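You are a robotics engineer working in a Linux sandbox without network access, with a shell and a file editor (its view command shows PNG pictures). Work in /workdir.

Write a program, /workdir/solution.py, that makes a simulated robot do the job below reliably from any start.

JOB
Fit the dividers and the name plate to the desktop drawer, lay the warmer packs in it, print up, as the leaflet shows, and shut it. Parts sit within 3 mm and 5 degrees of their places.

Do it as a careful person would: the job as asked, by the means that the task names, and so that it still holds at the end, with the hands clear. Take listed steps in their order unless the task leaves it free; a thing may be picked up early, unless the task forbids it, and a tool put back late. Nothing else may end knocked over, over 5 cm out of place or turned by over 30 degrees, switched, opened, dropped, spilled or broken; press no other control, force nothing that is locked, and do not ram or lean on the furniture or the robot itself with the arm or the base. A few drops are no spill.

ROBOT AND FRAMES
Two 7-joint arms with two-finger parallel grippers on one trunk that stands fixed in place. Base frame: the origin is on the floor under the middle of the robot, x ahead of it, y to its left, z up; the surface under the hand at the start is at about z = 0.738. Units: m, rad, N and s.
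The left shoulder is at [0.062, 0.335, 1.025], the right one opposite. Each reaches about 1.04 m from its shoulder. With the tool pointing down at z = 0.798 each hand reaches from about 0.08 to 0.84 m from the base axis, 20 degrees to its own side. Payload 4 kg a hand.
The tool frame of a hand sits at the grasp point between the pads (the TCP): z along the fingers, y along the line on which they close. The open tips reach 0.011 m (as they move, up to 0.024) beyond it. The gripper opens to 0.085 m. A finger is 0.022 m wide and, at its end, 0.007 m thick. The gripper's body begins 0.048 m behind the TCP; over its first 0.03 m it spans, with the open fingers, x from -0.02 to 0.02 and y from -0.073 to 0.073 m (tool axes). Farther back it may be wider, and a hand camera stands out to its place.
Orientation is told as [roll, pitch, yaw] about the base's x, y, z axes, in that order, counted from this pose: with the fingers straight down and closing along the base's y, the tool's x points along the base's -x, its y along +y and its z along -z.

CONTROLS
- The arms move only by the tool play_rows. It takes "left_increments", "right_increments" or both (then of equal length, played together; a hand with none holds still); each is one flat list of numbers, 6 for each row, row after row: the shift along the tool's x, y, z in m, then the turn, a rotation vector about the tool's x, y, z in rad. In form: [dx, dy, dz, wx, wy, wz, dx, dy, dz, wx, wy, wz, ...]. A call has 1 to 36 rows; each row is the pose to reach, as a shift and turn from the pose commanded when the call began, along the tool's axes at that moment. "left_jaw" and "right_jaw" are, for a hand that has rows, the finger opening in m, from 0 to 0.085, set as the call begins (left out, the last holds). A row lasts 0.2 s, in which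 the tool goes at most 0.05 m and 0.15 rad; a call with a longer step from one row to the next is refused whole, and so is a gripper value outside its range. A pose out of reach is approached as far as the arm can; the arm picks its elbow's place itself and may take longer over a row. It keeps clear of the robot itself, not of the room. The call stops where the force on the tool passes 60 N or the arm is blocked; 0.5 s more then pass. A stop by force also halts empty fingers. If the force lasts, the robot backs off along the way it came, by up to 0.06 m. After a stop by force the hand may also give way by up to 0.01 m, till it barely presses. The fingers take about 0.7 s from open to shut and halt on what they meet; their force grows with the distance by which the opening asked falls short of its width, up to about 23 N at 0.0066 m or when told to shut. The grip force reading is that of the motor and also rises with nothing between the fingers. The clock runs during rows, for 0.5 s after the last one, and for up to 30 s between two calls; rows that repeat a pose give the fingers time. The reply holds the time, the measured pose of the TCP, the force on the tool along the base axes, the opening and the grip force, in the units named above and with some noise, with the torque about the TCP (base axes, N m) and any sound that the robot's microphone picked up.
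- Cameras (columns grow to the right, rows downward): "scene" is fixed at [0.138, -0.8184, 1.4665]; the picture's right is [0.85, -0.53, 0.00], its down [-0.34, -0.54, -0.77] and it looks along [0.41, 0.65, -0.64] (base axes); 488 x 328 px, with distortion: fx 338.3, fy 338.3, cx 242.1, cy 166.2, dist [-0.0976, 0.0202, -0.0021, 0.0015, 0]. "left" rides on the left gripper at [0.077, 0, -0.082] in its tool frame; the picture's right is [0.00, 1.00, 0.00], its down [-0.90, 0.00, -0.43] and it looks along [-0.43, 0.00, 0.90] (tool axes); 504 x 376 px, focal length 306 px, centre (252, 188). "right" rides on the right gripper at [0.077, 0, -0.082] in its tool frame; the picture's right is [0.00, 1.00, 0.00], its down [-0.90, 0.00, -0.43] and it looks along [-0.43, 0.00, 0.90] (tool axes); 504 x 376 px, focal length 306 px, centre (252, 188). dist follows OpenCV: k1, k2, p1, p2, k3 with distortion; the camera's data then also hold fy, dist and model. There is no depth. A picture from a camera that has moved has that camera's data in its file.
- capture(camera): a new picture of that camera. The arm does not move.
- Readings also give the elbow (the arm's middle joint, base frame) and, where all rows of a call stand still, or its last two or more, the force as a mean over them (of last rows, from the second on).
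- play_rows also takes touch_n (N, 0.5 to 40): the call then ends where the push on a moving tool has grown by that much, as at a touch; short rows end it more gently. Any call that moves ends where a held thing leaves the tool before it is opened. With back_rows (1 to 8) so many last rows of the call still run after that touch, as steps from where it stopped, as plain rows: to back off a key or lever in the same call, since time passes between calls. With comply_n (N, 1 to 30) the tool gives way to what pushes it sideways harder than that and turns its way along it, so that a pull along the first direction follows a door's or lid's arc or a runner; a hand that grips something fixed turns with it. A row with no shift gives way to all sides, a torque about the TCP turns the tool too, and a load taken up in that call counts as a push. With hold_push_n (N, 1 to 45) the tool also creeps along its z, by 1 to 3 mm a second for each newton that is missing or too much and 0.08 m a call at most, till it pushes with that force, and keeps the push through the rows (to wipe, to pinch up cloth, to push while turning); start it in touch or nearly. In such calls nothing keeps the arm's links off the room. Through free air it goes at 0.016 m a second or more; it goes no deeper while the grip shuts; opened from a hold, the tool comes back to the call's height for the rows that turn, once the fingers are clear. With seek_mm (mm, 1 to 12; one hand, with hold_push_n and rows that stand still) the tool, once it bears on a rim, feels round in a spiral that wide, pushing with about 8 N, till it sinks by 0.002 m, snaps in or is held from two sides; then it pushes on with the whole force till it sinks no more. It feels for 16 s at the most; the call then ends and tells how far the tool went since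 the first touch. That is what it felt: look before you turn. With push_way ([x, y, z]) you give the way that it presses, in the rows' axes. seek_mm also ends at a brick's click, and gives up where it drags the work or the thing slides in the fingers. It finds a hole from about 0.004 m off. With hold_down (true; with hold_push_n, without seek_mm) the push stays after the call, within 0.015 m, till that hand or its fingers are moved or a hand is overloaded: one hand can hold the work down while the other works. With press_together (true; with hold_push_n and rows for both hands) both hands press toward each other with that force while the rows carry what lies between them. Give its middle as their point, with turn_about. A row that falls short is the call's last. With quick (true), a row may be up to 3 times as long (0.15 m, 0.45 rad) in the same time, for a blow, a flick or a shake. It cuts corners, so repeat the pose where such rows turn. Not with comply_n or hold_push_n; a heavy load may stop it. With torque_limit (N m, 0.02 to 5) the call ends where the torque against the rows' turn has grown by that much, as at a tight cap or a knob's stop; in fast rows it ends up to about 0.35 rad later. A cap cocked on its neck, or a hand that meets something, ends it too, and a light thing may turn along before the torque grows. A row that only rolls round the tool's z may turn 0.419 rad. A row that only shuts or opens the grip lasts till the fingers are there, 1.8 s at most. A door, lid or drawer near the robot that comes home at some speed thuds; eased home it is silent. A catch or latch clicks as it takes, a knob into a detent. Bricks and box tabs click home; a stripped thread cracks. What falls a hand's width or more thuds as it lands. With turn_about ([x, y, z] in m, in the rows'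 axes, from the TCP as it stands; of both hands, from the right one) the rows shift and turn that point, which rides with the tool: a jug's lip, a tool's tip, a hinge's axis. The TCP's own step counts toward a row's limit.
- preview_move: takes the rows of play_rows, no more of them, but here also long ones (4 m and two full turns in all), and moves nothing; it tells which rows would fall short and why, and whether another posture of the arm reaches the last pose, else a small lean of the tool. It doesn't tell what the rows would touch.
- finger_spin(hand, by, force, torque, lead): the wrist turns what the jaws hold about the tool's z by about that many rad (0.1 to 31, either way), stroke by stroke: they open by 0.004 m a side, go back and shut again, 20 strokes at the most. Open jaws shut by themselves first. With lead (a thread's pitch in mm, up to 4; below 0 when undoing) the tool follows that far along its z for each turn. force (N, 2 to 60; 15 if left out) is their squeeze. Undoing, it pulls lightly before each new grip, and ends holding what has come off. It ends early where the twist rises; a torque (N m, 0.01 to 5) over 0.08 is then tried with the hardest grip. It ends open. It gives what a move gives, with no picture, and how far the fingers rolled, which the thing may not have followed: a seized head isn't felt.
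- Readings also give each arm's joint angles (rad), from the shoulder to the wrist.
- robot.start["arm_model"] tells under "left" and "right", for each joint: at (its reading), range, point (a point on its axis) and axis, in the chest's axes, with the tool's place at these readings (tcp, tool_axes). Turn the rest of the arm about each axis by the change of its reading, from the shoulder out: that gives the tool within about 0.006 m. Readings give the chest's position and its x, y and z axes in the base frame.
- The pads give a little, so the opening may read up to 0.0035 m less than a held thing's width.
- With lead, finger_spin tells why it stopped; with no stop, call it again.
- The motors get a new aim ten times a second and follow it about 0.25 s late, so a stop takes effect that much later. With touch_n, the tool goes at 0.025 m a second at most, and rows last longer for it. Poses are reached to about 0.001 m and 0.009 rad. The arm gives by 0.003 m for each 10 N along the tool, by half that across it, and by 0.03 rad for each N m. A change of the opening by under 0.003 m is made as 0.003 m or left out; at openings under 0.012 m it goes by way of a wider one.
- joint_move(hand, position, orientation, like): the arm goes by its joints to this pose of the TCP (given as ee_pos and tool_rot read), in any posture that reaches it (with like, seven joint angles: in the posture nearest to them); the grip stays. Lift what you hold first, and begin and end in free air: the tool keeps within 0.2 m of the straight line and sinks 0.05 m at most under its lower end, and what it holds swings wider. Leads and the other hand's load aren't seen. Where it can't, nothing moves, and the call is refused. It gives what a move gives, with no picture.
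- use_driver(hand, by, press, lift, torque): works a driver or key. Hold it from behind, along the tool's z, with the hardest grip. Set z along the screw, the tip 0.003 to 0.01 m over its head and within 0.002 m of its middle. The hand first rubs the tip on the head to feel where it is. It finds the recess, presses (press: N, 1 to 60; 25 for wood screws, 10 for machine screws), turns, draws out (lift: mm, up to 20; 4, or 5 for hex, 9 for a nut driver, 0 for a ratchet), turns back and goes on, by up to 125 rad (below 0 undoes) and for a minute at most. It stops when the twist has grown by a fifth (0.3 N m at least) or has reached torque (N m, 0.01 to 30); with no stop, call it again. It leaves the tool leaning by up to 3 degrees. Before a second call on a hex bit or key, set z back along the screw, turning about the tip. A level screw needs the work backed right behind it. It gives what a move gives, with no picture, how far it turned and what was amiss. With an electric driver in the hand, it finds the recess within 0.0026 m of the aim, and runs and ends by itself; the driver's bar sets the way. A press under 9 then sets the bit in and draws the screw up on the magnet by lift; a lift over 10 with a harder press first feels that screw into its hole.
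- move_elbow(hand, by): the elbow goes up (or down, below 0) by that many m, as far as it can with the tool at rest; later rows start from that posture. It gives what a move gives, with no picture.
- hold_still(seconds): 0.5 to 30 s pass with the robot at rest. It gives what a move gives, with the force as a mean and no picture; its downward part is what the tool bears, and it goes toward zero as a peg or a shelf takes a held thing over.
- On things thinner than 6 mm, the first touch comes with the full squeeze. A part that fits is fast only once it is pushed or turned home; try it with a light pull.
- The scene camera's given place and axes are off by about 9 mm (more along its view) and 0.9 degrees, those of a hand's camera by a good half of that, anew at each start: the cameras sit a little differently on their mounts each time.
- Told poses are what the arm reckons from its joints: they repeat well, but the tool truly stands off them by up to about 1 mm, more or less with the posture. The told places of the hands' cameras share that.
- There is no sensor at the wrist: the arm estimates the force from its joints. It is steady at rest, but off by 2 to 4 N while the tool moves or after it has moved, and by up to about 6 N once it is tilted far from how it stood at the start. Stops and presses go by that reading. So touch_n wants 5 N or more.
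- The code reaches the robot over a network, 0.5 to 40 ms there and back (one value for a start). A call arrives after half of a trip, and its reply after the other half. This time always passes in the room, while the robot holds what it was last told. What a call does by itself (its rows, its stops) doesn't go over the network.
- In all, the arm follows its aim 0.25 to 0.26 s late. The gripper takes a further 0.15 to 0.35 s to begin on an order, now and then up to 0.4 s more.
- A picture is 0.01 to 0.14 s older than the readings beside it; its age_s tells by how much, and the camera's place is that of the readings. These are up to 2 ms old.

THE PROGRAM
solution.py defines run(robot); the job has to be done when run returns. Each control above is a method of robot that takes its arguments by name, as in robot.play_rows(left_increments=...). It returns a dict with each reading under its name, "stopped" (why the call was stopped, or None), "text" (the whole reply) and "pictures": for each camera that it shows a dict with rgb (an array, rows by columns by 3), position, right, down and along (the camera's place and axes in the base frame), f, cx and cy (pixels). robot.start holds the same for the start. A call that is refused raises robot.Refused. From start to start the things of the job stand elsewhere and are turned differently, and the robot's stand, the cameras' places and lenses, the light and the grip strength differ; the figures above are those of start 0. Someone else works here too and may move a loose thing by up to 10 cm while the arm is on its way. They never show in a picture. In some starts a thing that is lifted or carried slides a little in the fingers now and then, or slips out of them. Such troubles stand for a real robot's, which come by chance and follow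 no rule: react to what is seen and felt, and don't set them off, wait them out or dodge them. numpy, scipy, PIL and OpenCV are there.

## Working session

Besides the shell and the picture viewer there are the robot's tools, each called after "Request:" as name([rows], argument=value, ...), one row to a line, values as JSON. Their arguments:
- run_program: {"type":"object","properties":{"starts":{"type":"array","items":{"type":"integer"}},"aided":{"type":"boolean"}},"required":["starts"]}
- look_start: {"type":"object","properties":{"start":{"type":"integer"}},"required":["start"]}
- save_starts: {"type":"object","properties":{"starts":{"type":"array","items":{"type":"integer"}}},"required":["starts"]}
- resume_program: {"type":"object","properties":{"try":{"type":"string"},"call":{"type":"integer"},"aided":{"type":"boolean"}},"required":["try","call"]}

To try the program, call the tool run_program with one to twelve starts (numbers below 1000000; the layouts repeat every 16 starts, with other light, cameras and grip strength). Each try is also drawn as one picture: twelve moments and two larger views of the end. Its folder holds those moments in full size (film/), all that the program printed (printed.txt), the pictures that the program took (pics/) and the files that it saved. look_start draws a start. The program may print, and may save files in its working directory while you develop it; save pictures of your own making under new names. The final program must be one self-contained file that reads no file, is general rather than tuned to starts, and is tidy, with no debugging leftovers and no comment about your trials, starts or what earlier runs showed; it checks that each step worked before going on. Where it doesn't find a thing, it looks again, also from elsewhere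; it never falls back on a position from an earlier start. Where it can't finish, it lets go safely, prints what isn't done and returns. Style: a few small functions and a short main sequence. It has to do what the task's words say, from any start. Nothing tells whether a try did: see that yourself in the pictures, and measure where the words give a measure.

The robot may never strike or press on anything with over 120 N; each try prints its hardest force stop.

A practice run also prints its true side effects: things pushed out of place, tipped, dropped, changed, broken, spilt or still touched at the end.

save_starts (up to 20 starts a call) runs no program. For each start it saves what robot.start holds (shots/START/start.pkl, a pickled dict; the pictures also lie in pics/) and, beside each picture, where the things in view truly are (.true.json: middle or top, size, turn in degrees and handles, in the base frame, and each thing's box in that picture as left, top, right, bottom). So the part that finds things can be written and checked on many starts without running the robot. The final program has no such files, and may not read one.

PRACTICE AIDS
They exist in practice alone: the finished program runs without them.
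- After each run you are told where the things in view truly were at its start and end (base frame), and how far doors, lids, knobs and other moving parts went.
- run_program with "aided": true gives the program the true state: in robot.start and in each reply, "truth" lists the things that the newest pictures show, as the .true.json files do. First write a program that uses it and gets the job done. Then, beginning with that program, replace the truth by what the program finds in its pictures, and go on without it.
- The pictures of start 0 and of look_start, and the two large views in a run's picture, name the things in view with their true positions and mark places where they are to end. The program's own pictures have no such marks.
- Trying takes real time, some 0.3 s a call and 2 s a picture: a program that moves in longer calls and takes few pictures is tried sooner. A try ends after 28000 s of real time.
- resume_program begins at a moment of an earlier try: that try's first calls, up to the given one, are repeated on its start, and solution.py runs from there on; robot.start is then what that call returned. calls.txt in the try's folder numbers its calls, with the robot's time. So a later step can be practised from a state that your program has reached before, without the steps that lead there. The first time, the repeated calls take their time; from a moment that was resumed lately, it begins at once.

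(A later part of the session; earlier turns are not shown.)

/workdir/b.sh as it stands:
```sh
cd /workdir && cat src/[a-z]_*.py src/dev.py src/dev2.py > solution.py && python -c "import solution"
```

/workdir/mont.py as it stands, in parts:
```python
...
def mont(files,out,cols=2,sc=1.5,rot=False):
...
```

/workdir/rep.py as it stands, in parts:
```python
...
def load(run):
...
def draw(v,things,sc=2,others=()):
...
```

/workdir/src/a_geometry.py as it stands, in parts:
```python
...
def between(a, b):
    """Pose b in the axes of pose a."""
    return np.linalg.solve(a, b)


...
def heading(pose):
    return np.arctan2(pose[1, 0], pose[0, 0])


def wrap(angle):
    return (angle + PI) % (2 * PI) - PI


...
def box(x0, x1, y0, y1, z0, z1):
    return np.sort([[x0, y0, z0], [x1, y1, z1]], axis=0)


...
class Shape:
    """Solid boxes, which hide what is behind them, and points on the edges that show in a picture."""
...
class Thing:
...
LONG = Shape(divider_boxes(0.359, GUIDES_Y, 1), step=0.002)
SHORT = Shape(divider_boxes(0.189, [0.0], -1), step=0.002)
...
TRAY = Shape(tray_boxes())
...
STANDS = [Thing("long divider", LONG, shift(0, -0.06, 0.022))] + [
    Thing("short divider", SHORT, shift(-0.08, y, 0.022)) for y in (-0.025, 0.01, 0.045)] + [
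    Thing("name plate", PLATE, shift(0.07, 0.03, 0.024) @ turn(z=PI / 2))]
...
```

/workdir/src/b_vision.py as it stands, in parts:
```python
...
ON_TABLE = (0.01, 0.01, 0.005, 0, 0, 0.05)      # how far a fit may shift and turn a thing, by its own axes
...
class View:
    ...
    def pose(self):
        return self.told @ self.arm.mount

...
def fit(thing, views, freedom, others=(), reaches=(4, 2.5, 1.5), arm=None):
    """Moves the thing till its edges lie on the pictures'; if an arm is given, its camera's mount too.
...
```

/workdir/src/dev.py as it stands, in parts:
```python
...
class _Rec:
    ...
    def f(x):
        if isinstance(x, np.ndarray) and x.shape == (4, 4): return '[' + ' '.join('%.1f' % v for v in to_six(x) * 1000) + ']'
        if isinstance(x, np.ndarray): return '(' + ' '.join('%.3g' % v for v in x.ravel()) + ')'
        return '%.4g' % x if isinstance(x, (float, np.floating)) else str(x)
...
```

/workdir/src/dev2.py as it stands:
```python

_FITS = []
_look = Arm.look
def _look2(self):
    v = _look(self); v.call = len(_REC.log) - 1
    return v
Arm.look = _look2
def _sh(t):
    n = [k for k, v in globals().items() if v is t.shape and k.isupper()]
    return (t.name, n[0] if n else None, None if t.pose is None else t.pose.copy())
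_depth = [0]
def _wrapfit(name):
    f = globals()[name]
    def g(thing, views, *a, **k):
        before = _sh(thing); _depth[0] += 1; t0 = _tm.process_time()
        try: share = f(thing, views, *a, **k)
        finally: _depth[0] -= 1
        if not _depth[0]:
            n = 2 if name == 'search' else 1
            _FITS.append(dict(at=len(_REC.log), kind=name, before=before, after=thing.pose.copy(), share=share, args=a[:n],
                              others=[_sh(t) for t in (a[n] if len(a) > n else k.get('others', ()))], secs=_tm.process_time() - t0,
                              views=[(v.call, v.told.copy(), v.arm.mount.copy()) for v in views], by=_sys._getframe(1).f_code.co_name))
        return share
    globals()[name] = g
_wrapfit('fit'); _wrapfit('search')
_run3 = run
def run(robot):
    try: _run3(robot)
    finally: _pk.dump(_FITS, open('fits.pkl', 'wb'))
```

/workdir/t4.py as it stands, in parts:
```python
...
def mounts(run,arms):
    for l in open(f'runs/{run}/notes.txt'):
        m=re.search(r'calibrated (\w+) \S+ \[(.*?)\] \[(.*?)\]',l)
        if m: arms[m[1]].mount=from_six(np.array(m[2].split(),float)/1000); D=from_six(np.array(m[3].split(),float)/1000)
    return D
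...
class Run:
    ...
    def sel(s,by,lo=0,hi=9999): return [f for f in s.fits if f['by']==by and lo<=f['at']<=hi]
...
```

View /workdir/my/b9.png

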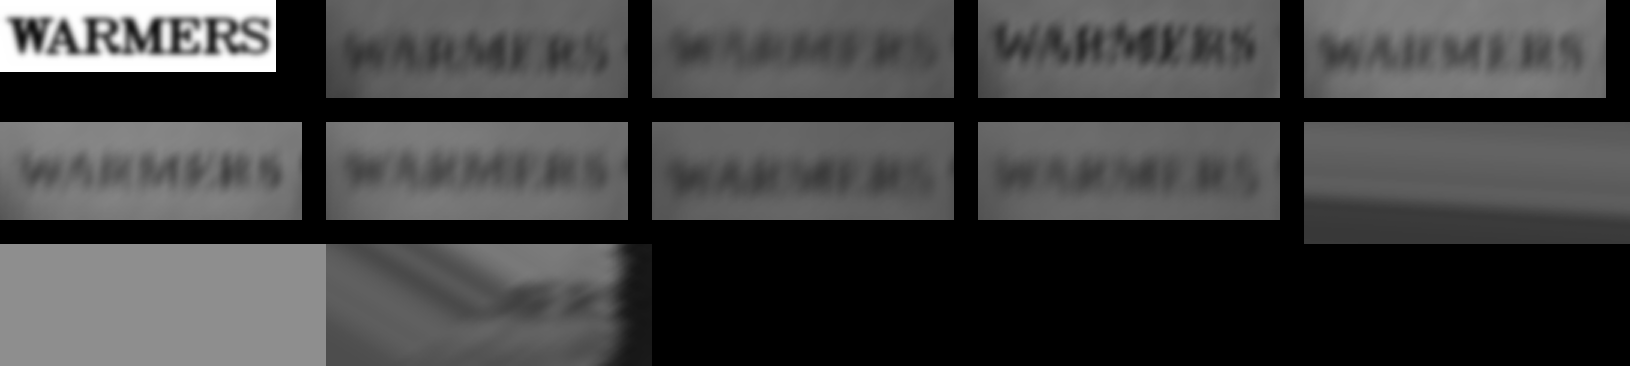

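```bash
cd /workdir && cat > t35.py <<'E'
from t31 import *
for r in '16 17 19 20 21 22 24 26'.split():
    fits=pickle.load(open(f'runs/019_start{r}/fits.pkl','rb'))
    fs=[f for f in fits if f['before'][0]=='name plate']; print(r,round(wrap(heading(fs[3]['after'])-heading(fs[0]['after'])),2),end='; ')
R=Run('019_start23'); mounts(R.name,R.arms); f=R.sel('find_parts')[0]; tray=Thing('t',TRAY,f['after']); vs=[v for c,v in R.V.items() if c>=407]
print(fit(tray,vs,ON_TABLE),six(between(f['after'],tray.pose)))
blocks=[box(x-0.006,x+0.006,s*0.0025,s*0.0075,-0.016,0.0) for x in (-0.075,0.075) for s in (1,-1)]
def st(xs,w,t,z,h): return Shape([box(x-w,x+w,s*t,s*(t+0.005),z,z+h) for x in xs for s in (1,-1)],step=0.003)
S=[Thing('s',st((-0.1495,0.1495),0.006,0.0025,-0.016,0.016) if s.shape is LONG else st((-0.0695,0.0695),0.006,0.0025,-0.016,0.016) if s.shape is SHORT else st((0,),0.02,0.002,-0.018,0.012),tray.pose@s.pose) for s in STANDS]
ims=[draw(v,S,2.6) for v in vs[1:3]]
mont([ims[0][130:650,150:1250],ims[1][280:750,50:1150]],'my/b9.png',1,1.4)
E
python t35.py
```

```text
16 -3.11; 17 3.1; 19 -3.0; 20 -0.06; 21 -3.03; 22 -3.05; 24 -3.11; 26 -3.11; 0.9201444622792937 [ 0.09  0.64 -1.5   0.    0.    1.27]
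```

View /workdir/my/b9.png

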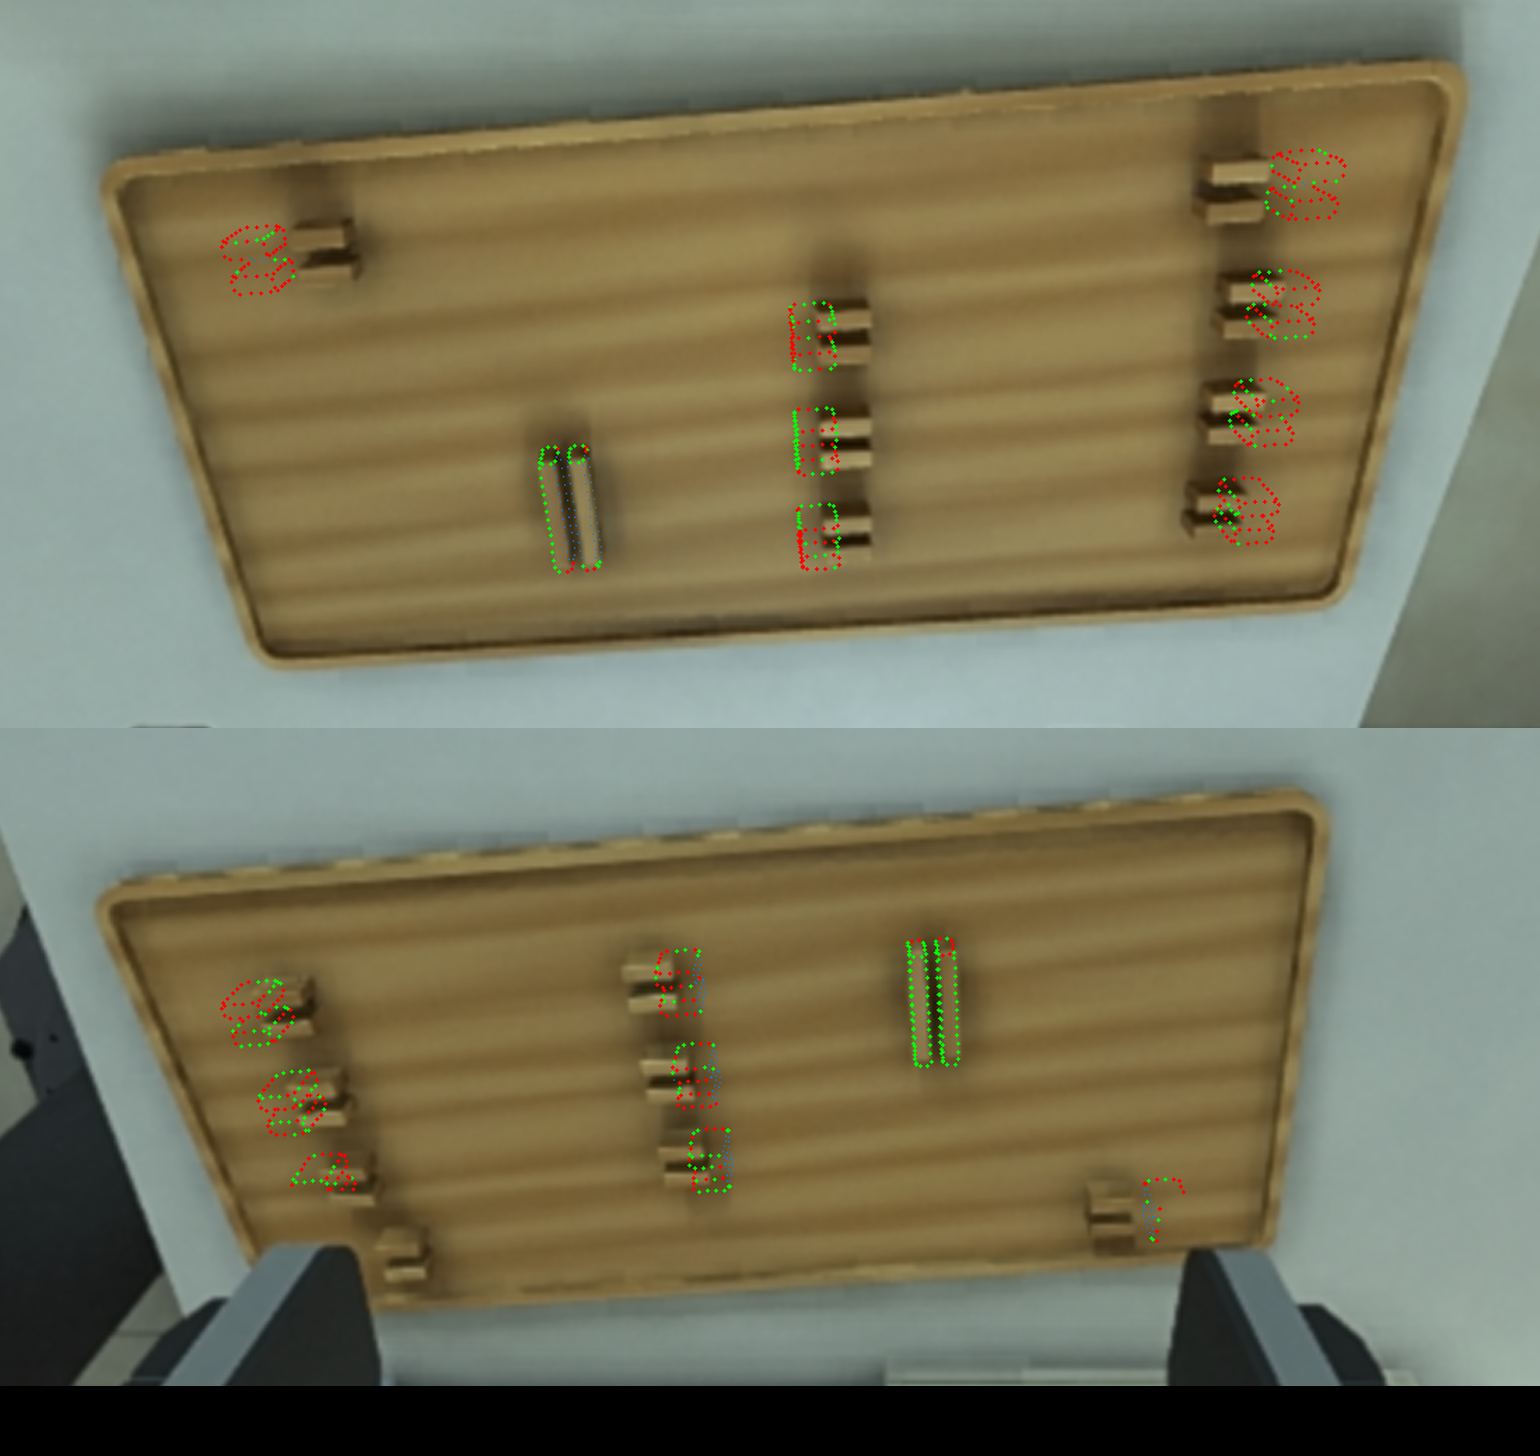

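```bash
cd /workdir && sh b.sh && wc -l src/*.py && cat src/a_geometry.py src/b_vision.py
```

```text
  237 src/a_geometry.py
  277 src/b_vision.py
  144 src/c_arm.py
  132 src/d_job.py
   31 src/dev.py
   29 src/dev2.py
  204 src/e_parts.py
   78 src/f_packs.py
   65 src/z_main.py
 1197 total
"""Fits the dividers and the name plate to the desktop drawer, fills it with the warmer packs and shuts it.

The order is the leaflet's: long divider, short dividers, foot packs (back row), hand packs (front row),
name plate, shut. Things are measured by fitting models of their edges to the hand cameras' pictures.
Poses are 4 x 4 matrices in the base frame; lengths are in m, angles in rad.
"""
import collections
import contextlib
import functools
import itertools

import cv2
import numpy as np
from scipy.optimize import least_squares
from scipy.spatial.transform import Rotation

PI = np.pi


class Trouble(Exception):
    """A step could not be done."""


# ---------------------------------------------------------------- poses

def shift(x=0.0, y=0.0, z=0.0):
    pose = np.eye(4)
    pose[:3, 3] = x, y, z
    return pose


def turn(x=0.0, y=0.0, z=0.0):
    pose = np.eye(4)
    pose[:3, :3] = Rotation.from_rotvec([x, y, z]).as_matrix()
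    return pose


def from_six(six):
    """The pose, or poses, of a shift and a rotation vector."""
    six = np.asarray(six, float)
    pose = np.zeros(six.shape[:-1] + (4, 4))
    pose[..., :3, :3], pose[..., :3, 3], pose[..., 3, 3] = Rotation.from_rotvec(six[..., 3:]).as_matrix(), six[..., :3], 1
    return pose


def to_six(pose):
    return np.r_[pose[:3, 3], Rotation.from_matrix(pose[:3, :3]).as_rotvec()]


def between(a, b):
    """Pose b in the axes of pose a."""
    return np.linalg.solve(a, b)


def apply(pose, points):
    return np.asarray(points) @ pose[:3, :3].T + pose[:3, 3]


def heading(pose):
    return np.arctan2(pose[1, 0], pose[0, 0])


def wrap(angle):
    return (angle + PI) % (2 * PI) - PI


def level(pose):
    return shift(*pose[:3, 3]) @ turn(z=heading(pose))


def at_height(pose, z):
    return shift(z=z - pose[2, 3]) @ pose


def span(reach, step):
    return np.arange(-round(reach / step), round(reach / step) + 1) * step


# ---------------------------------------------------------------- shapes

def box(x0, x1, y0, y1, z0, z1):
    return np.sort([[x0, y0, z0], [x1, y1, z1]], axis=0)


def box_edges(groups, step):
    """Points and directions along the real edges of a body made of boxes; each group is of one material."""
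    boxes = np.array([b for group in groups for b in group])
    material = np.array([i + 1 for i, group in enumerate(groups) for _ in group])
    points, directions = [], []
    for (low, high), axis, corner in itertools.product(boxes, range(3), ((0, 0), (0, 1), (1, 0), (1, 1))):
        count = max(1, round((high[axis] - low[axis]) / step))
        across = [k for k in range(3) if k != axis]
        share = np.zeros((count, 3))
        share[:, axis], share[:, across] = (np.arange(count) + 0.5) / count, corner
        line = low + share * (high - low)
        around = []
        for side in ((1, 1), (1, -1), (-1, -1), (-1, 1)):
            probe = (line + 2e-5 * np.array(side) @ np.eye(3)[across])[:, None]
            around.append((((probe > boxes[:, 0]) & (probe < boxes[:, 1])).all(2) * material).max(1))
        a, b, c, d = around
        real = ~((a == b) & (c == d) | (a == d) & (b == c)) & (np.min(around, 0) == 0)
        points += list(line[real])
        directions += [np.eye(3)[axis]] * real.sum()
    return np.array(points), np.array(directions)


class Shape:
    """Solid boxes, which hide what is behind them, and points on the edges that show in a picture."""

    def __init__(self, *groups, step=0.003, edges=None):
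        self.boxes = np.array([b for group in groups for b in group])
        self.half = self.boxes[:, 1].max(0)
        self.step = step
        self.points, self.directions = box_edges(groups, step) if edges is None else edges


class Thing:
    def __init__(self, name, shape, pose):
        self.name, self.shape, self.pose = name, shape, pose


def placed(things):
    """The boxes of things that stand square to their frame."""
    return [np.sort(apply(thing.pose, b), 0) for thing in things for b in thing.shape.boxes]


def inside(points, things):
    """Whether any of the points lies within one of the things."""
    for thing in things:
        own = apply(np.linalg.inv(thing.pose), points)[:, None]
        if ((own > thing.shape.boxes[:, 0]) & (own < thing.shape.boxes[:, 1])).all(2).any():
            return True
    return False


NO_EDGES = (np.zeros((0, 3)), np.zeros((0, 3)))

# The drawer's frame: origin in the middle of its floor, x toward its back, z up.
INNER_X, INNER_Y, WALL, WALL_TOP = 0.0953, 0.1803, 0.0068, 0.034
FRONT_X, FRONT_TOP, GUIDE_TOP = -0.114, 0.0535, 0.031
GUIDES_Y = (-0.09, 0.0, 0.09)
HOLDER_Y, HOLDER_FLOOR, HOLDER_TOP = -0.120, 0.009, 0.030
HANDLE_X, HANDLE_Z, HANDLE_BAR = -0.134, 0.018, 0.008
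TABLE_Z, TRAVEL, CASE_X, CASE_TOP = -0.017, 0.200, 0.098, 0.055


def drawer_shape(*parts):
    x, y = INNER_X, INNER_Y
    body, guides = [box(-x, x, -y, y, -0.005, 0)], []
    holder = [box(-0.1205, FRONT_X, HOLDER_Y - 0.034, HOLDER_Y + 0.034, 0.004, HOLDER_FLOOR)]
    for s in (1, -1):
        body += [box(-x - WALL, x + WALL, s * y, s * (y + WALL), -0.005, WALL_TOP),
                 box(s * x, s * (x + WALL), -y, y, -0.005, WALL_TOP)]
        for near, far in ((0.0024, 0.0059), (-0.0024, -0.0059)):
            guides += [box(near, far, s * y, s * (y - 0.0045), 0, GUIDE_TOP)]
            guides += [box(s * x, s * (x - 0.0045), g + near, g + far, 0, GUIDE_TOP) for g in GUIDES_Y]
        holder += [box(-0.1205, -0.1187, HOLDER_Y + s * 0.034, HOLDER_Y + s * 0.0265, 0.004, HOLDER_TOP),
                   box(-0.1187, FRONT_X, HOLDER_Y + s * 0.034, HOLDER_Y + s * 0.031, 0.004, HOLDER_TOP)]
    return Shape(body, [box(FRONT_X, -x - WALL, -0.1975, 0.1975, -0.013, FRONT_TOP)], guides + placed(parts), holder)


def divider_boxes(length, slots, side):
    """A divider about its middle, with flared slots of half its height in its upper (1) or lower (-1) side."""
    boxes = [box(-length / 2, length / 2, -0.002, 0.002, 0, -side * 0.016)]
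    for gap, low, high in ((0.0024, 0, 0.0135), (0.004, 0.0135, 0.016)):
        cuts = [-length / 2] + [s + d for s in slots for d in (-gap, gap)] + [length / 2]
        boxes += [box(a, b, -0.002, 0.002, side * low, side * high) for a, b in zip(cuts[::2], cuts[1::2])]
    return boxes


def pack_shape():
    """A pack about its middle, x toward the top of its print. It is measured by the printed diamond."""
    corners = np.array([(0.0191, 0, 0), (0, 0.0232, 0), (-0.0191, 0, 0), (0, -0.0232, 0)]) + DIAMOND
    sides = np.roll(corners, -1, 0) - corners
    points = corners + np.linspace(0.1, 0.9, 17)[:, None, None] * sides
    edges = points.reshape(-1, 3), np.tile(sides / np.linalg.norm(sides[0]), (17, 1))
    return Shape([box(-0.043, 0.043, -0.028, 0.028, -0.01, 0.01)], step=0.0015, edges=edges)


def tray_boxes():
    """A tray about the middle of its foot."""
    x, y, rim = 0.1925, 0.09, 0.005
    return [box(-x, x, -y, y, 0, TRAY_FLOOR)] + [b for s in (1, -1) for b in (
        box(-x, x, s * y, s * (y - rim), 0, 0.01), box(s * x, s * (x - rim), -y, y, 0, 0.01))]


TRAY_FLOOR = 0.006
DIAMOND = np.array([0.0023, 0, 0.01])
DRAWER = drawer_shape()
CASE = Shape([box(0, 0.215, -0.2, 0.2, CASE_TOP - 0.0095, CASE_TOP)]
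             + [box(0, 0.215, s * 0.2, s * 0.1905, TABLE_Z, CASE_TOP) for s in (1, -1)])
LONG = Shape(divider_boxes(0.359, GUIDES_Y, 1), step=0.002)
SHORT = Shape(divider_boxes(0.189, [0.0], -1), step=0.002)
PLATE = Shape([box(-0.03, 0.03, -0.0015, 0.0015, -0.018, 0.018)], step=0.001)
TRAY = Shape(tray_boxes())
PACK = pack_shape()
TABLE = Shape([box(-1, 1, -1, 1, TABLE_Z - 0.3, TABLE_Z - 0.001)], edges=NO_EDGES)

# The stands of the divider tray, in the tray's frame.
STANDS = [Thing("long divider", LONG, shift(0, -0.06, 0.022))] + [
    Thing("short divider", SHORT, shift(-0.08, y, 0.022)) for y in (-0.025, 0.01, 0.045)] + [
    Thing("name plate", PLATE, shift(0.07, 0.03, 0.024) @ turn(z=PI / 2))]
FULL_TRAY = Shape(tray_boxes(), placed(STANDS))

# Where things go, in the drawer's frame.
DIVIDER_SEATS = [Thing("long divider", LONG, shift(0, 0, 0.016) @ turn(z=PI / 2))] + [
    Thing("short divider", SHORT, shift(0, y, 0.016)) for y in GUIDES_Y[::-1]]
PACK_SEATS = [Thing(name, PACK, shift(x, y, 0.01)) for name, x in (("foot warmer pack", 0.0485), ("hand warmer pack", -0.0485))
              for y in (0.1355, 0.045, -0.045, -0.1355)]
PLATE_SEAT = Thing("name plate", PLATE, shift(-0.1163, HOLDER_Y, HOLDER_FLOOR + 0.018) @ turn(z=PI / 2))
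DIVIDED_DRAWER = drawer_shape(*DIVIDER_SEATS)


def tip_reach(opening):
    """How far the fingertips reach beyond the TCP."""
    return np.sqrt(0.0571 ** 2 - (opening / 2 - 0.0053) ** 2) - 0.0327


def hand_points(opening):
    """Points on the fingers, the gripper's body and its camera, in the tool's frame."""
    inner, tip = opening / 2, tip_reach(opening)
    profile = ((0, 0.007), (0.004, 0.008), (0.008, 0.011), (0.013, 0.013), (0.022, 0.013), (0.032, 0.013), (0.048, 0.028))
    fingers = [(x, side * (inner + share * thick), tip - back) for back, thick in profile
               for x in span(0.0105, 0.0035) for side in (1, -1) for share in (0, 0.3, 0.65, 1)]
    body = [(x, y, z) for x, z, half in ((-0.02, -0.048, 0.073), (0.02, -0.048, 0.073), (-0.04, -0.08, 0.04), (0.095, -0.07, 0.045))
            for y in np.linspace(-half, half, 7)]
    return np.array(fingers + body)


def hand_shape(opening):
    inner, tip = opening / 2, tip_reach(opening)
    fingers = [b for s in (1, -1) for b in (
        box(-0.014, 0.014, s * (inner - 0.002), s * (inner + 0.016), tip - 0.04, tip + 0.003),
        box(-0.022, 0.022, s * (inner - 0.002), s * 0.075, -0.07, tip - 0.034))]
    return Shape(fingers + [box(-0.04, 0.04, -0.06, 0.06, -0.3, -0.05)], edges=NO_EDGES)


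# ---------------------------------------------------------------- seeing

BINS = 12                                       # directions that edges are sorted into
ON_TABLE = (0.01, 0.01, 0.005, 0, 0, 0.05)      # how far a fit may shift and turn a thing, by its own axes
ANY_WAY = (0.01, 0.01, 0.01, 0.02, 0.02, 0.05)
LYING = (0.01, 0.01, 0.03, 0.02, 0.02, 0.05)
TUMBLED = (0.01, 0.01, 0.01, 0.1, 0.1, 0.1)
SLIDING = (0.005, 0.005, 0.0003, 0, 0, 0.02)
ALONG_X = (0.005, 0, 0, 0, 0, 0)
IN_STAND = (0.01, 0.004, 0.0005, 0.05, 0, 0.04)
IN_HAND = (0.005, 0.0005, 0.005, 0.01, 0.05, 0.005)
LOOSE_MOUNT = (0.006,) * 3 + (0.012,) * 3


class View:
    """A picture of a hand's camera. The arm holds the correction to the camera's told place."""

    def __init__(self, picture, arm, hands):
        self.arm, self.hands = arm, hands
        self.told = shift(*picture["position"])
        self.told[:3, :3] = Rotation.from_matrix(
            np.array([picture["right"], picture["down"], picture["along"]]).T).as_matrix()
        self.focal, self.centre = picture["f"], np.array([picture["cx"], picture["cy"]]) - 0.5
        rgb = np.asarray(picture["rgb"], np.float32)
        self.rgb = cv2.GaussianBlur(rgb * np.float32(140 / np.percentile(rgb, 80)), (0, 0), 0.6)
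        self.size = np.array(rgb.shape[1::-1])

    @property
    def pose(self):
        return self.told @ self.arm.mount

    def pixels(self, seen):
        """Pixels of points that are given in the camera's axes."""
        return seen[..., :2] / np.maximum(seen[..., 2:], 1e-3) * self.focal + self.centre

    def project(self, points):
        return self.pixels(apply(np.linalg.inv(self.pose), points))

    def on_plane(self, pixels, z):
        """Where the rays through these pixels meet the level plane at height z."""
        rays = np.c_[(np.atleast_2d(pixels) - self.centre) / self.focal, np.ones(len(np.atleast_2d(pixels)))]
        rays, eye = rays @ self.pose[:3, :3].T, self.pose[:3, 3]
        return eye + rays * (z - eye[2]) / np.minimum(rays[:, 2:], -1e-3)

    def frames(self, pixels, margin=6):
        return ((pixels > margin) & (pixels < self.size - 1 - margin)).all(-1)

    def shows(self, points, things):
        """Which points lie in the picture and behind none of the things or hands."""
        shown = self.frames(self.project(points))
        for thing in list(things) + self.hands:
            back = np.linalg.inv(thing.pose)
            start = apply(back, points[shown])[:, None]
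            ray = apply(back, self.pose[:3, 3]) - start + 1e-12
            a = (thing.shape.boxes[:, 0] + 1e-5 - start) / ray
            b = (thing.shape.boxes[:, 1] - 1e-5 - start) / ray
            enter, leave = np.minimum(a, b).max(2), np.maximum(a, b).min(2)
            shown[shown] = ~((leave > np.maximum(enter, 0)) & (enter < 1)).any(1)
        return shown

    def sample(self, pixels):
        grid = pixels.reshape(len(pixels), -1, 2).astype(np.float32)
        colours = cv2.remap(self.rgb, grid, None, cv2.INTER_CUBIC, borderMode=cv2.BORDER_REPLICATE)
        return colours.reshape(pixels.shape[:-1] + (3,))

    def edges(self):
        """For each direction, how surely (0 to 1) an edge runs that way through each pixel."""
        smooth = cv2.GaussianBlur(np.log(self.rgb + 30), (0, 0), 0.7)
        gx, gy = (cv2.Sobel(smooth, cv2.CV_32F, *order) / 8 for order in ((1, 0), (0, 1)))
        xx, yy, xy = (cv2.GaussianBlur(p.sum(2), (0, 0), 0.7) for p in (gx * gx, gy * gy, gx * gy))
        strength = np.hypot(xx - yy, 2 * xy) ** 0.75
        strength = strength / (strength + 0.03 ** 1.5)
        across = np.arctan2(2 * xy, xx - yy) / 2
        return [strength * np.sin(across - k * PI / BINS) ** 16 for k in range(BINS)]

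    def edge_maps(self, slack):
        """The edges, widened by slack pixels. The border stands for all that is out of the picture."""
        disc = cv2.getStructuringElement(cv2.MORPH_ELLIPSE, (2 * slack + 1,) * 2)
        maps = np.array([cv2.GaussianBlur(cv2.dilate(edges, disc), (0, 0), 0.3 + slack / 2) for edges in self.edges])
        maps[:, [0, -1]] = maps[:, :, [0, -1]] = 0.2
        return maps


def outline(view, thing, others):
    """The thing's edge points that show in the view: their numbers, pixels and directions there."""
    points = apply(thing.pose, thing.shape.points)
    index = np.flatnonzero(view.shows(points, [thing, *others]))
    pixels = view.project(points[index])
    run = view.project(points[index] + thing.shape.step * thing.shape.directions[index] @ thing.pose[:3, :3].T)
    return index, pixels, run - pixels


def match_edges(view, thing, others, reach):
    """Looks across the thing's edges for edges in the picture, within reach pixels.

    Gives the model's points, the pixels found, the normals there and weights (0 where none was found).
    """
    index, pixels, run = outline(view, thing, others)
    length = np.linalg.norm(run, axis=1, keepdims=True) + 1e-9
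    along = run / length
    normal = along[:, ::-1] * [1, -1]
    aside = abs(normal @ pixels.T - (normal * pixels).sum(1, keepdims=True))
    ahead = abs(along @ pixels.T - (along * pixels).sum(1, keepdims=True))
    alone = ~((aside > 0.7) & (aside < 2.2) & (ahead < 0.6 * length) & (abs(along @ along.T) > 0.9)).any(1)
    index, pixels, along, normal = index[alone], pixels[alone], along[alone], normal[alone]
    if not len(index):
        return np.zeros((0, 3)), pixels, normal, np.zeros(0)
    offsets = span(reach + 1.5, 0.5)
    grid = (pixels[:, None, None] + offsets[:, None, None] * normal[:, None, None]
            + span(2, 1)[:, None] * along[:, None, None])
    profile = view.sample(grid).mean(2)
    slope = np.linalg.norm(profile[:, 4:] - profile[:, :-4], axis=2)
    if thing.shape is PACK:                     # only the step into the dark diamond counts, in linear light
        light = 70 * (np.maximum(profile.max(2), 0) / 160) ** 2.5
        slope = light[:, :-4] - light[:, 4:]
    before, here, after, offsets = slope[:, :-2], slope[:, 1:-1], slope[:, 2:], offsets[3:-3]
    merit = ((here >= before) & (here > after)) * np.minimum(here, 40) * np.exp(-0.5 * (offsets / reach) ** 2)
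    best = np.arange(len(index)), merit.argmax(1)
    found = merit[best] > 5
    fine = 0.25 * (before - after)[best] / np.minimum((before - 2 * here + after)[best], -1e-6)
    offset = np.where(found, offsets[best[1]] + fine, 0)
    return thing.shape.points[index], pixels + offset[:, None] * normal, normal, found * np.minimum(here[best] / 20, 1)


def edge_equations(view, pose, points, found, normal):
    """The misfit in pixels, and how it changes with the thing's pose and with the camera's mount."""
    relative = between(view.pose, pose)
    seen = apply(relative, points)
    pull = view.focal / seen[:, 2:] * np.c_[normal, -(normal * seen[:, :2]).sum(1) / seen[:, 2]]
    own = pull @ relative[:3, :3]
    return (((view.pixels(seen) - found) * normal).sum(1),
            np.c_[own, np.cross(points, own), -pull, -np.cross(seen, pull)])


def fit(thing, views, freedom, others=(), reaches=(4, 2.5, 1.5), arm=None):
    """Moves the thing till its edges lie on the pictures'; if an arm is given, its camera's mount too.

    Gives the share of the thing's edges in view that were found.
    """
    scale = np.r_[freedom, LOOSE_MOUNT if arm else np.zeros(6)]
    moved = np.zeros(12)
    for reach in reaches:
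        matches = [match_edges(view, thing, others, reach) for view in views]
        weight = np.concatenate([m[3] for m in matches])
        if len(weight) < 12:
            return 0.0
        for tolerance in np.geomspace(reach, reach / 4, 5):
            parts = [edge_equations(view, thing.pose, *m[:3]) for view, m in zip(views, matches)]
            misfit, slopes = np.concatenate([p[0] for p in parts]), np.vstack([p[1] for p in parts]) * scale
            weighted = slopes.T * (weight ** 2 / (1 + (misfit / tolerance) ** 2))
            step = -np.linalg.solve(weighted @ slopes + np.eye(12), weighted @ misfit + moved)
            moved += step
            thing.pose = thing.pose @ from_six((step * scale)[:6])
            if arm:
                arm.mount = arm.mount @ from_six((step * scale)[6:])
    return float(np.mean((weight > 0) & (abs(misfit) < 1)))


def scan(thing, view, poses, slack, others=(), count=160):
    """For each of many poses, how well (0 to 1) the thing's edges would lie on edges of the picture."""
    maps = view.edge_maps(slack)
    index, pixels, run = outline(view, thing, others)
    if not len(index):
        return np.zeros(len(poses))
    cell, crowd = np.unique(pixels // 6 @ [1, 1000], return_inverse=True, return_counts=True)[1:]
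    worth = np.cumsum(np.minimum(np.linalg.norm(run, axis=1), 12 / crowd[cell]))
    index = index[np.searchsorted(worth, (np.arange(count) + 0.5) / count * worth[-1])]
    points = thing.shape.points[index]
    ends = np.c_[np.r_[points, points + 0.002 * thing.shape.directions[index]], np.ones(2 * count)].T
    scores = []
    for chunk in np.array_split(np.linalg.inv(view.pose) @ poses, 1 + len(poses) // 1000):
        x, y, z = (chunk[:, :3].reshape(-1, 4) @ ends).astype(np.float32).reshape(len(chunk), 3, -1).swapaxes(0, 1)
        zoom = float(view.focal) / np.maximum(z, 1e-3)
        (u, u_next), (v, v_next) = np.split(x * zoom, 2, 1), np.split(y * zoom, 2, 1)
        direction = np.rint(np.arctan2(v_next - v, u_next - u) * (BINS / PI)).astype(int) % BINS
        column, row = (np.clip(np.rint(w + float(middle)), 0, int(size) - 1).astype(int)
                       for w, middle, size in zip((u, v), view.centre, view.size))
        scores.append(maps[direction, row, column].mean(1))
    return np.concatenate(scores)


def search(thing, views, extent, freedom, others=()):
    """Seeks the thing within extent (shifts and turns, by its own axes), from coarse to fine, then fits it.

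    Gives the share of its edges that were found.
    """
    extent, random = np.array(extent, float), np.random.default_rng(0)
    pixel = min(np.linalg.norm(between(view.pose, thing.pose)[:3, 3]) / view.focal for view in views)
    half = thing.shape.half
    unit = pixel / np.r_[1, 1, 1, np.sqrt(half @ half - half ** 2)] * (extent > 0)
    slack = 2
    while np.prod(1 + 2 * np.round(extent / (2 * slack * unit + 1e-9))) > 150000:
        slack += 1
    axes = [span(reach, 2 * slack * step + 1e-9) for reach, step in zip(extent, unit)]
    trials = np.stack(np.meshgrid(*axes), -1).reshape(-1, 6)
    while True:
        poses = thing.pose @ from_six(trials)
        scores = sum(scan(thing, view, poses, slack, others, 120 if len(poses) > 9000 else 300) for view in views)
        order = np.argsort(0.01 * len(views) * ((trials / (extent + 1e-9)) ** 4).sum(1) - scores)
        if slack == 0:
            break
        kept = trials[order[:30 * slack]]
        trials = np.r_[kept, np.resize(kept, (4000, 6)) + random.normal(0, 0.7 * slack, (4000, 6)) * unit]
        slack = slack * 2 // 3
    thing.pose = poses[order[0]]
    return fit(thing, views, freedom, others, (7, 4, 2, 1.5) if thing.shape is PACK else (2.5, 1.5, 1.5))


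def align_ends(part, views, reach, others=()):
    """Shifts a part along its length, of which only its ends and slots tell, till these lie on edges."""
    offsets, merit = span(reach, 0.00025), 0
    for view in views:
        index, pixels, run = outline(view, part, others)
        across = part.shape.directions[index, 0] == 0
        if across.any():
            length = np.linalg.norm(run[across], axis=1) + 1e-9
            normal = run[across, ::-1] * [1, -1] / length[:, None]
            spots = view.project(apply(part.pose, part.shape.points[index[across]] + offsets[:, None, None] * [1, 0, 0]))
            step = np.linalg.norm(view.sample(spots + 0.7 * normal) - view.sample(spots - 0.7 * normal), axis=2)
            merit = merit + step ** 2 / (step ** 2 + 12 ** 2) @ length
    part.pose = part.pose @ shift(offsets[np.argmax((merit + 1) * (1 - 0.3 * (offsets / reach) ** 2))])


def calibrate(arm, thing, views, others):
    """Finds how the arm's camera sits on its mount, and the thing's pose, from views from several sides."""
    points, seen = thing.shape.points[::20], []
    for view in views:
        alone = Thing(thing.name, thing.shape, thing.pose)
        search(alone, [view], (0.02, 0.02, 0.02, 0, 0, 0.03), ANY_WAY, others)
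        shown = points[view.shows(apply(alone.pose, points), others)]
        seen.append((shown, view.project(apply(alone.pose, shown))))

    def misfit(change):
        arm.mount, pose = from_six(change[:6]), thing.pose @ shift(*change[6:9]) @ turn(z=change[9])
        return np.concatenate([(view.project(apply(pose, shown)) - pixels).ravel()
                               for view, (shown, pixels) in zip(views, seen)] + [change[:6] / LOOSE_MOUNT])

    change = least_squares(misfit, np.zeros(10), loss="soft_l1", x_scale=0.01).x
    arm.mount, thing.pose = from_six(change[:6]), thing.pose @ shift(*change[6:9]) @ turn(z=change[9])
    return fit(thing, views, ON_TABLE, others, (3, 2, 1.5), arm)


def print_at(view, pose, xs, ys):
    """The colours on a grid over a pack's top."""
    grid = np.stack(np.meshgrid(xs, ys, [PACK.half[2]], indexing="ij"), -1)[:, :, 0]
    return view.sample(view.project(apply(pose, grid)))


def read_print(pack, view):
    """Tells the pack's kind by its colour, and its ends apart by the dark and light bands printed near them."""
    def bands(pose):
        light = np.log(print_at(view, pose, (-0.0305, -0.0278, 0.0278, 0.0305), span(0.02, 0.001)).sum(2).mean(1) + 30)
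        return light @ [1, -1, -1, 1]

    pack.pose = max((pack.pose, pack.pose @ shift(2 * DIAMOND[0]) @ turn(z=PI)), key=bands)
    red, green, _ = np.median(print_at(view, pack.pose, (-0.016, -0.012, 0.016, 0.02), (-0.02, -0.016, 0.016, 0.02)), (0, 1))
    pack.name = "foot warmer pack" if red > green else "hand warmer pack"


def find_packs(view, z):
    """The packs in the view whose tops are at about height z, found by their purple diamonds."""
    tint = np.log(cv2.GaussianBlur(view.rgb, (0, 0), 1.0) + 25) @ [1, -2, 1]
    purple = (tint - np.clip(np.median(tint), -0.1, 0.2) > 0.3).astype(np.uint8)
    packs = []
    for contour in cv2.findContours(cv2.morphologyEx(purple, cv2.MORPH_CLOSE, np.ones((5, 5))),
                                    cv2.RETR_EXTERNAL, cv2.CHAIN_APPROX_SIMPLE)[0]:
        hull = cv2.convexHull(contour)[:, 0]
        patch = cv2.moments(np.float32(1000 * view.on_plane(hull, z)[:, :2]))
        if 350 < patch["m00"] < 3000 and view.frames(hull, 1).all():
            pack = Thing("pack", PACK, shift(*np.array([patch["m10"], patch["m01"]]) / patch["m00"] / 1000, z - 0.01))
            if search(pack, [view], (0.008, 0.008, 0, 0, 0, PI / 2), LYING) > 0.6:
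                read_print(pack, view)
                packs.append(pack)
    return packs
```

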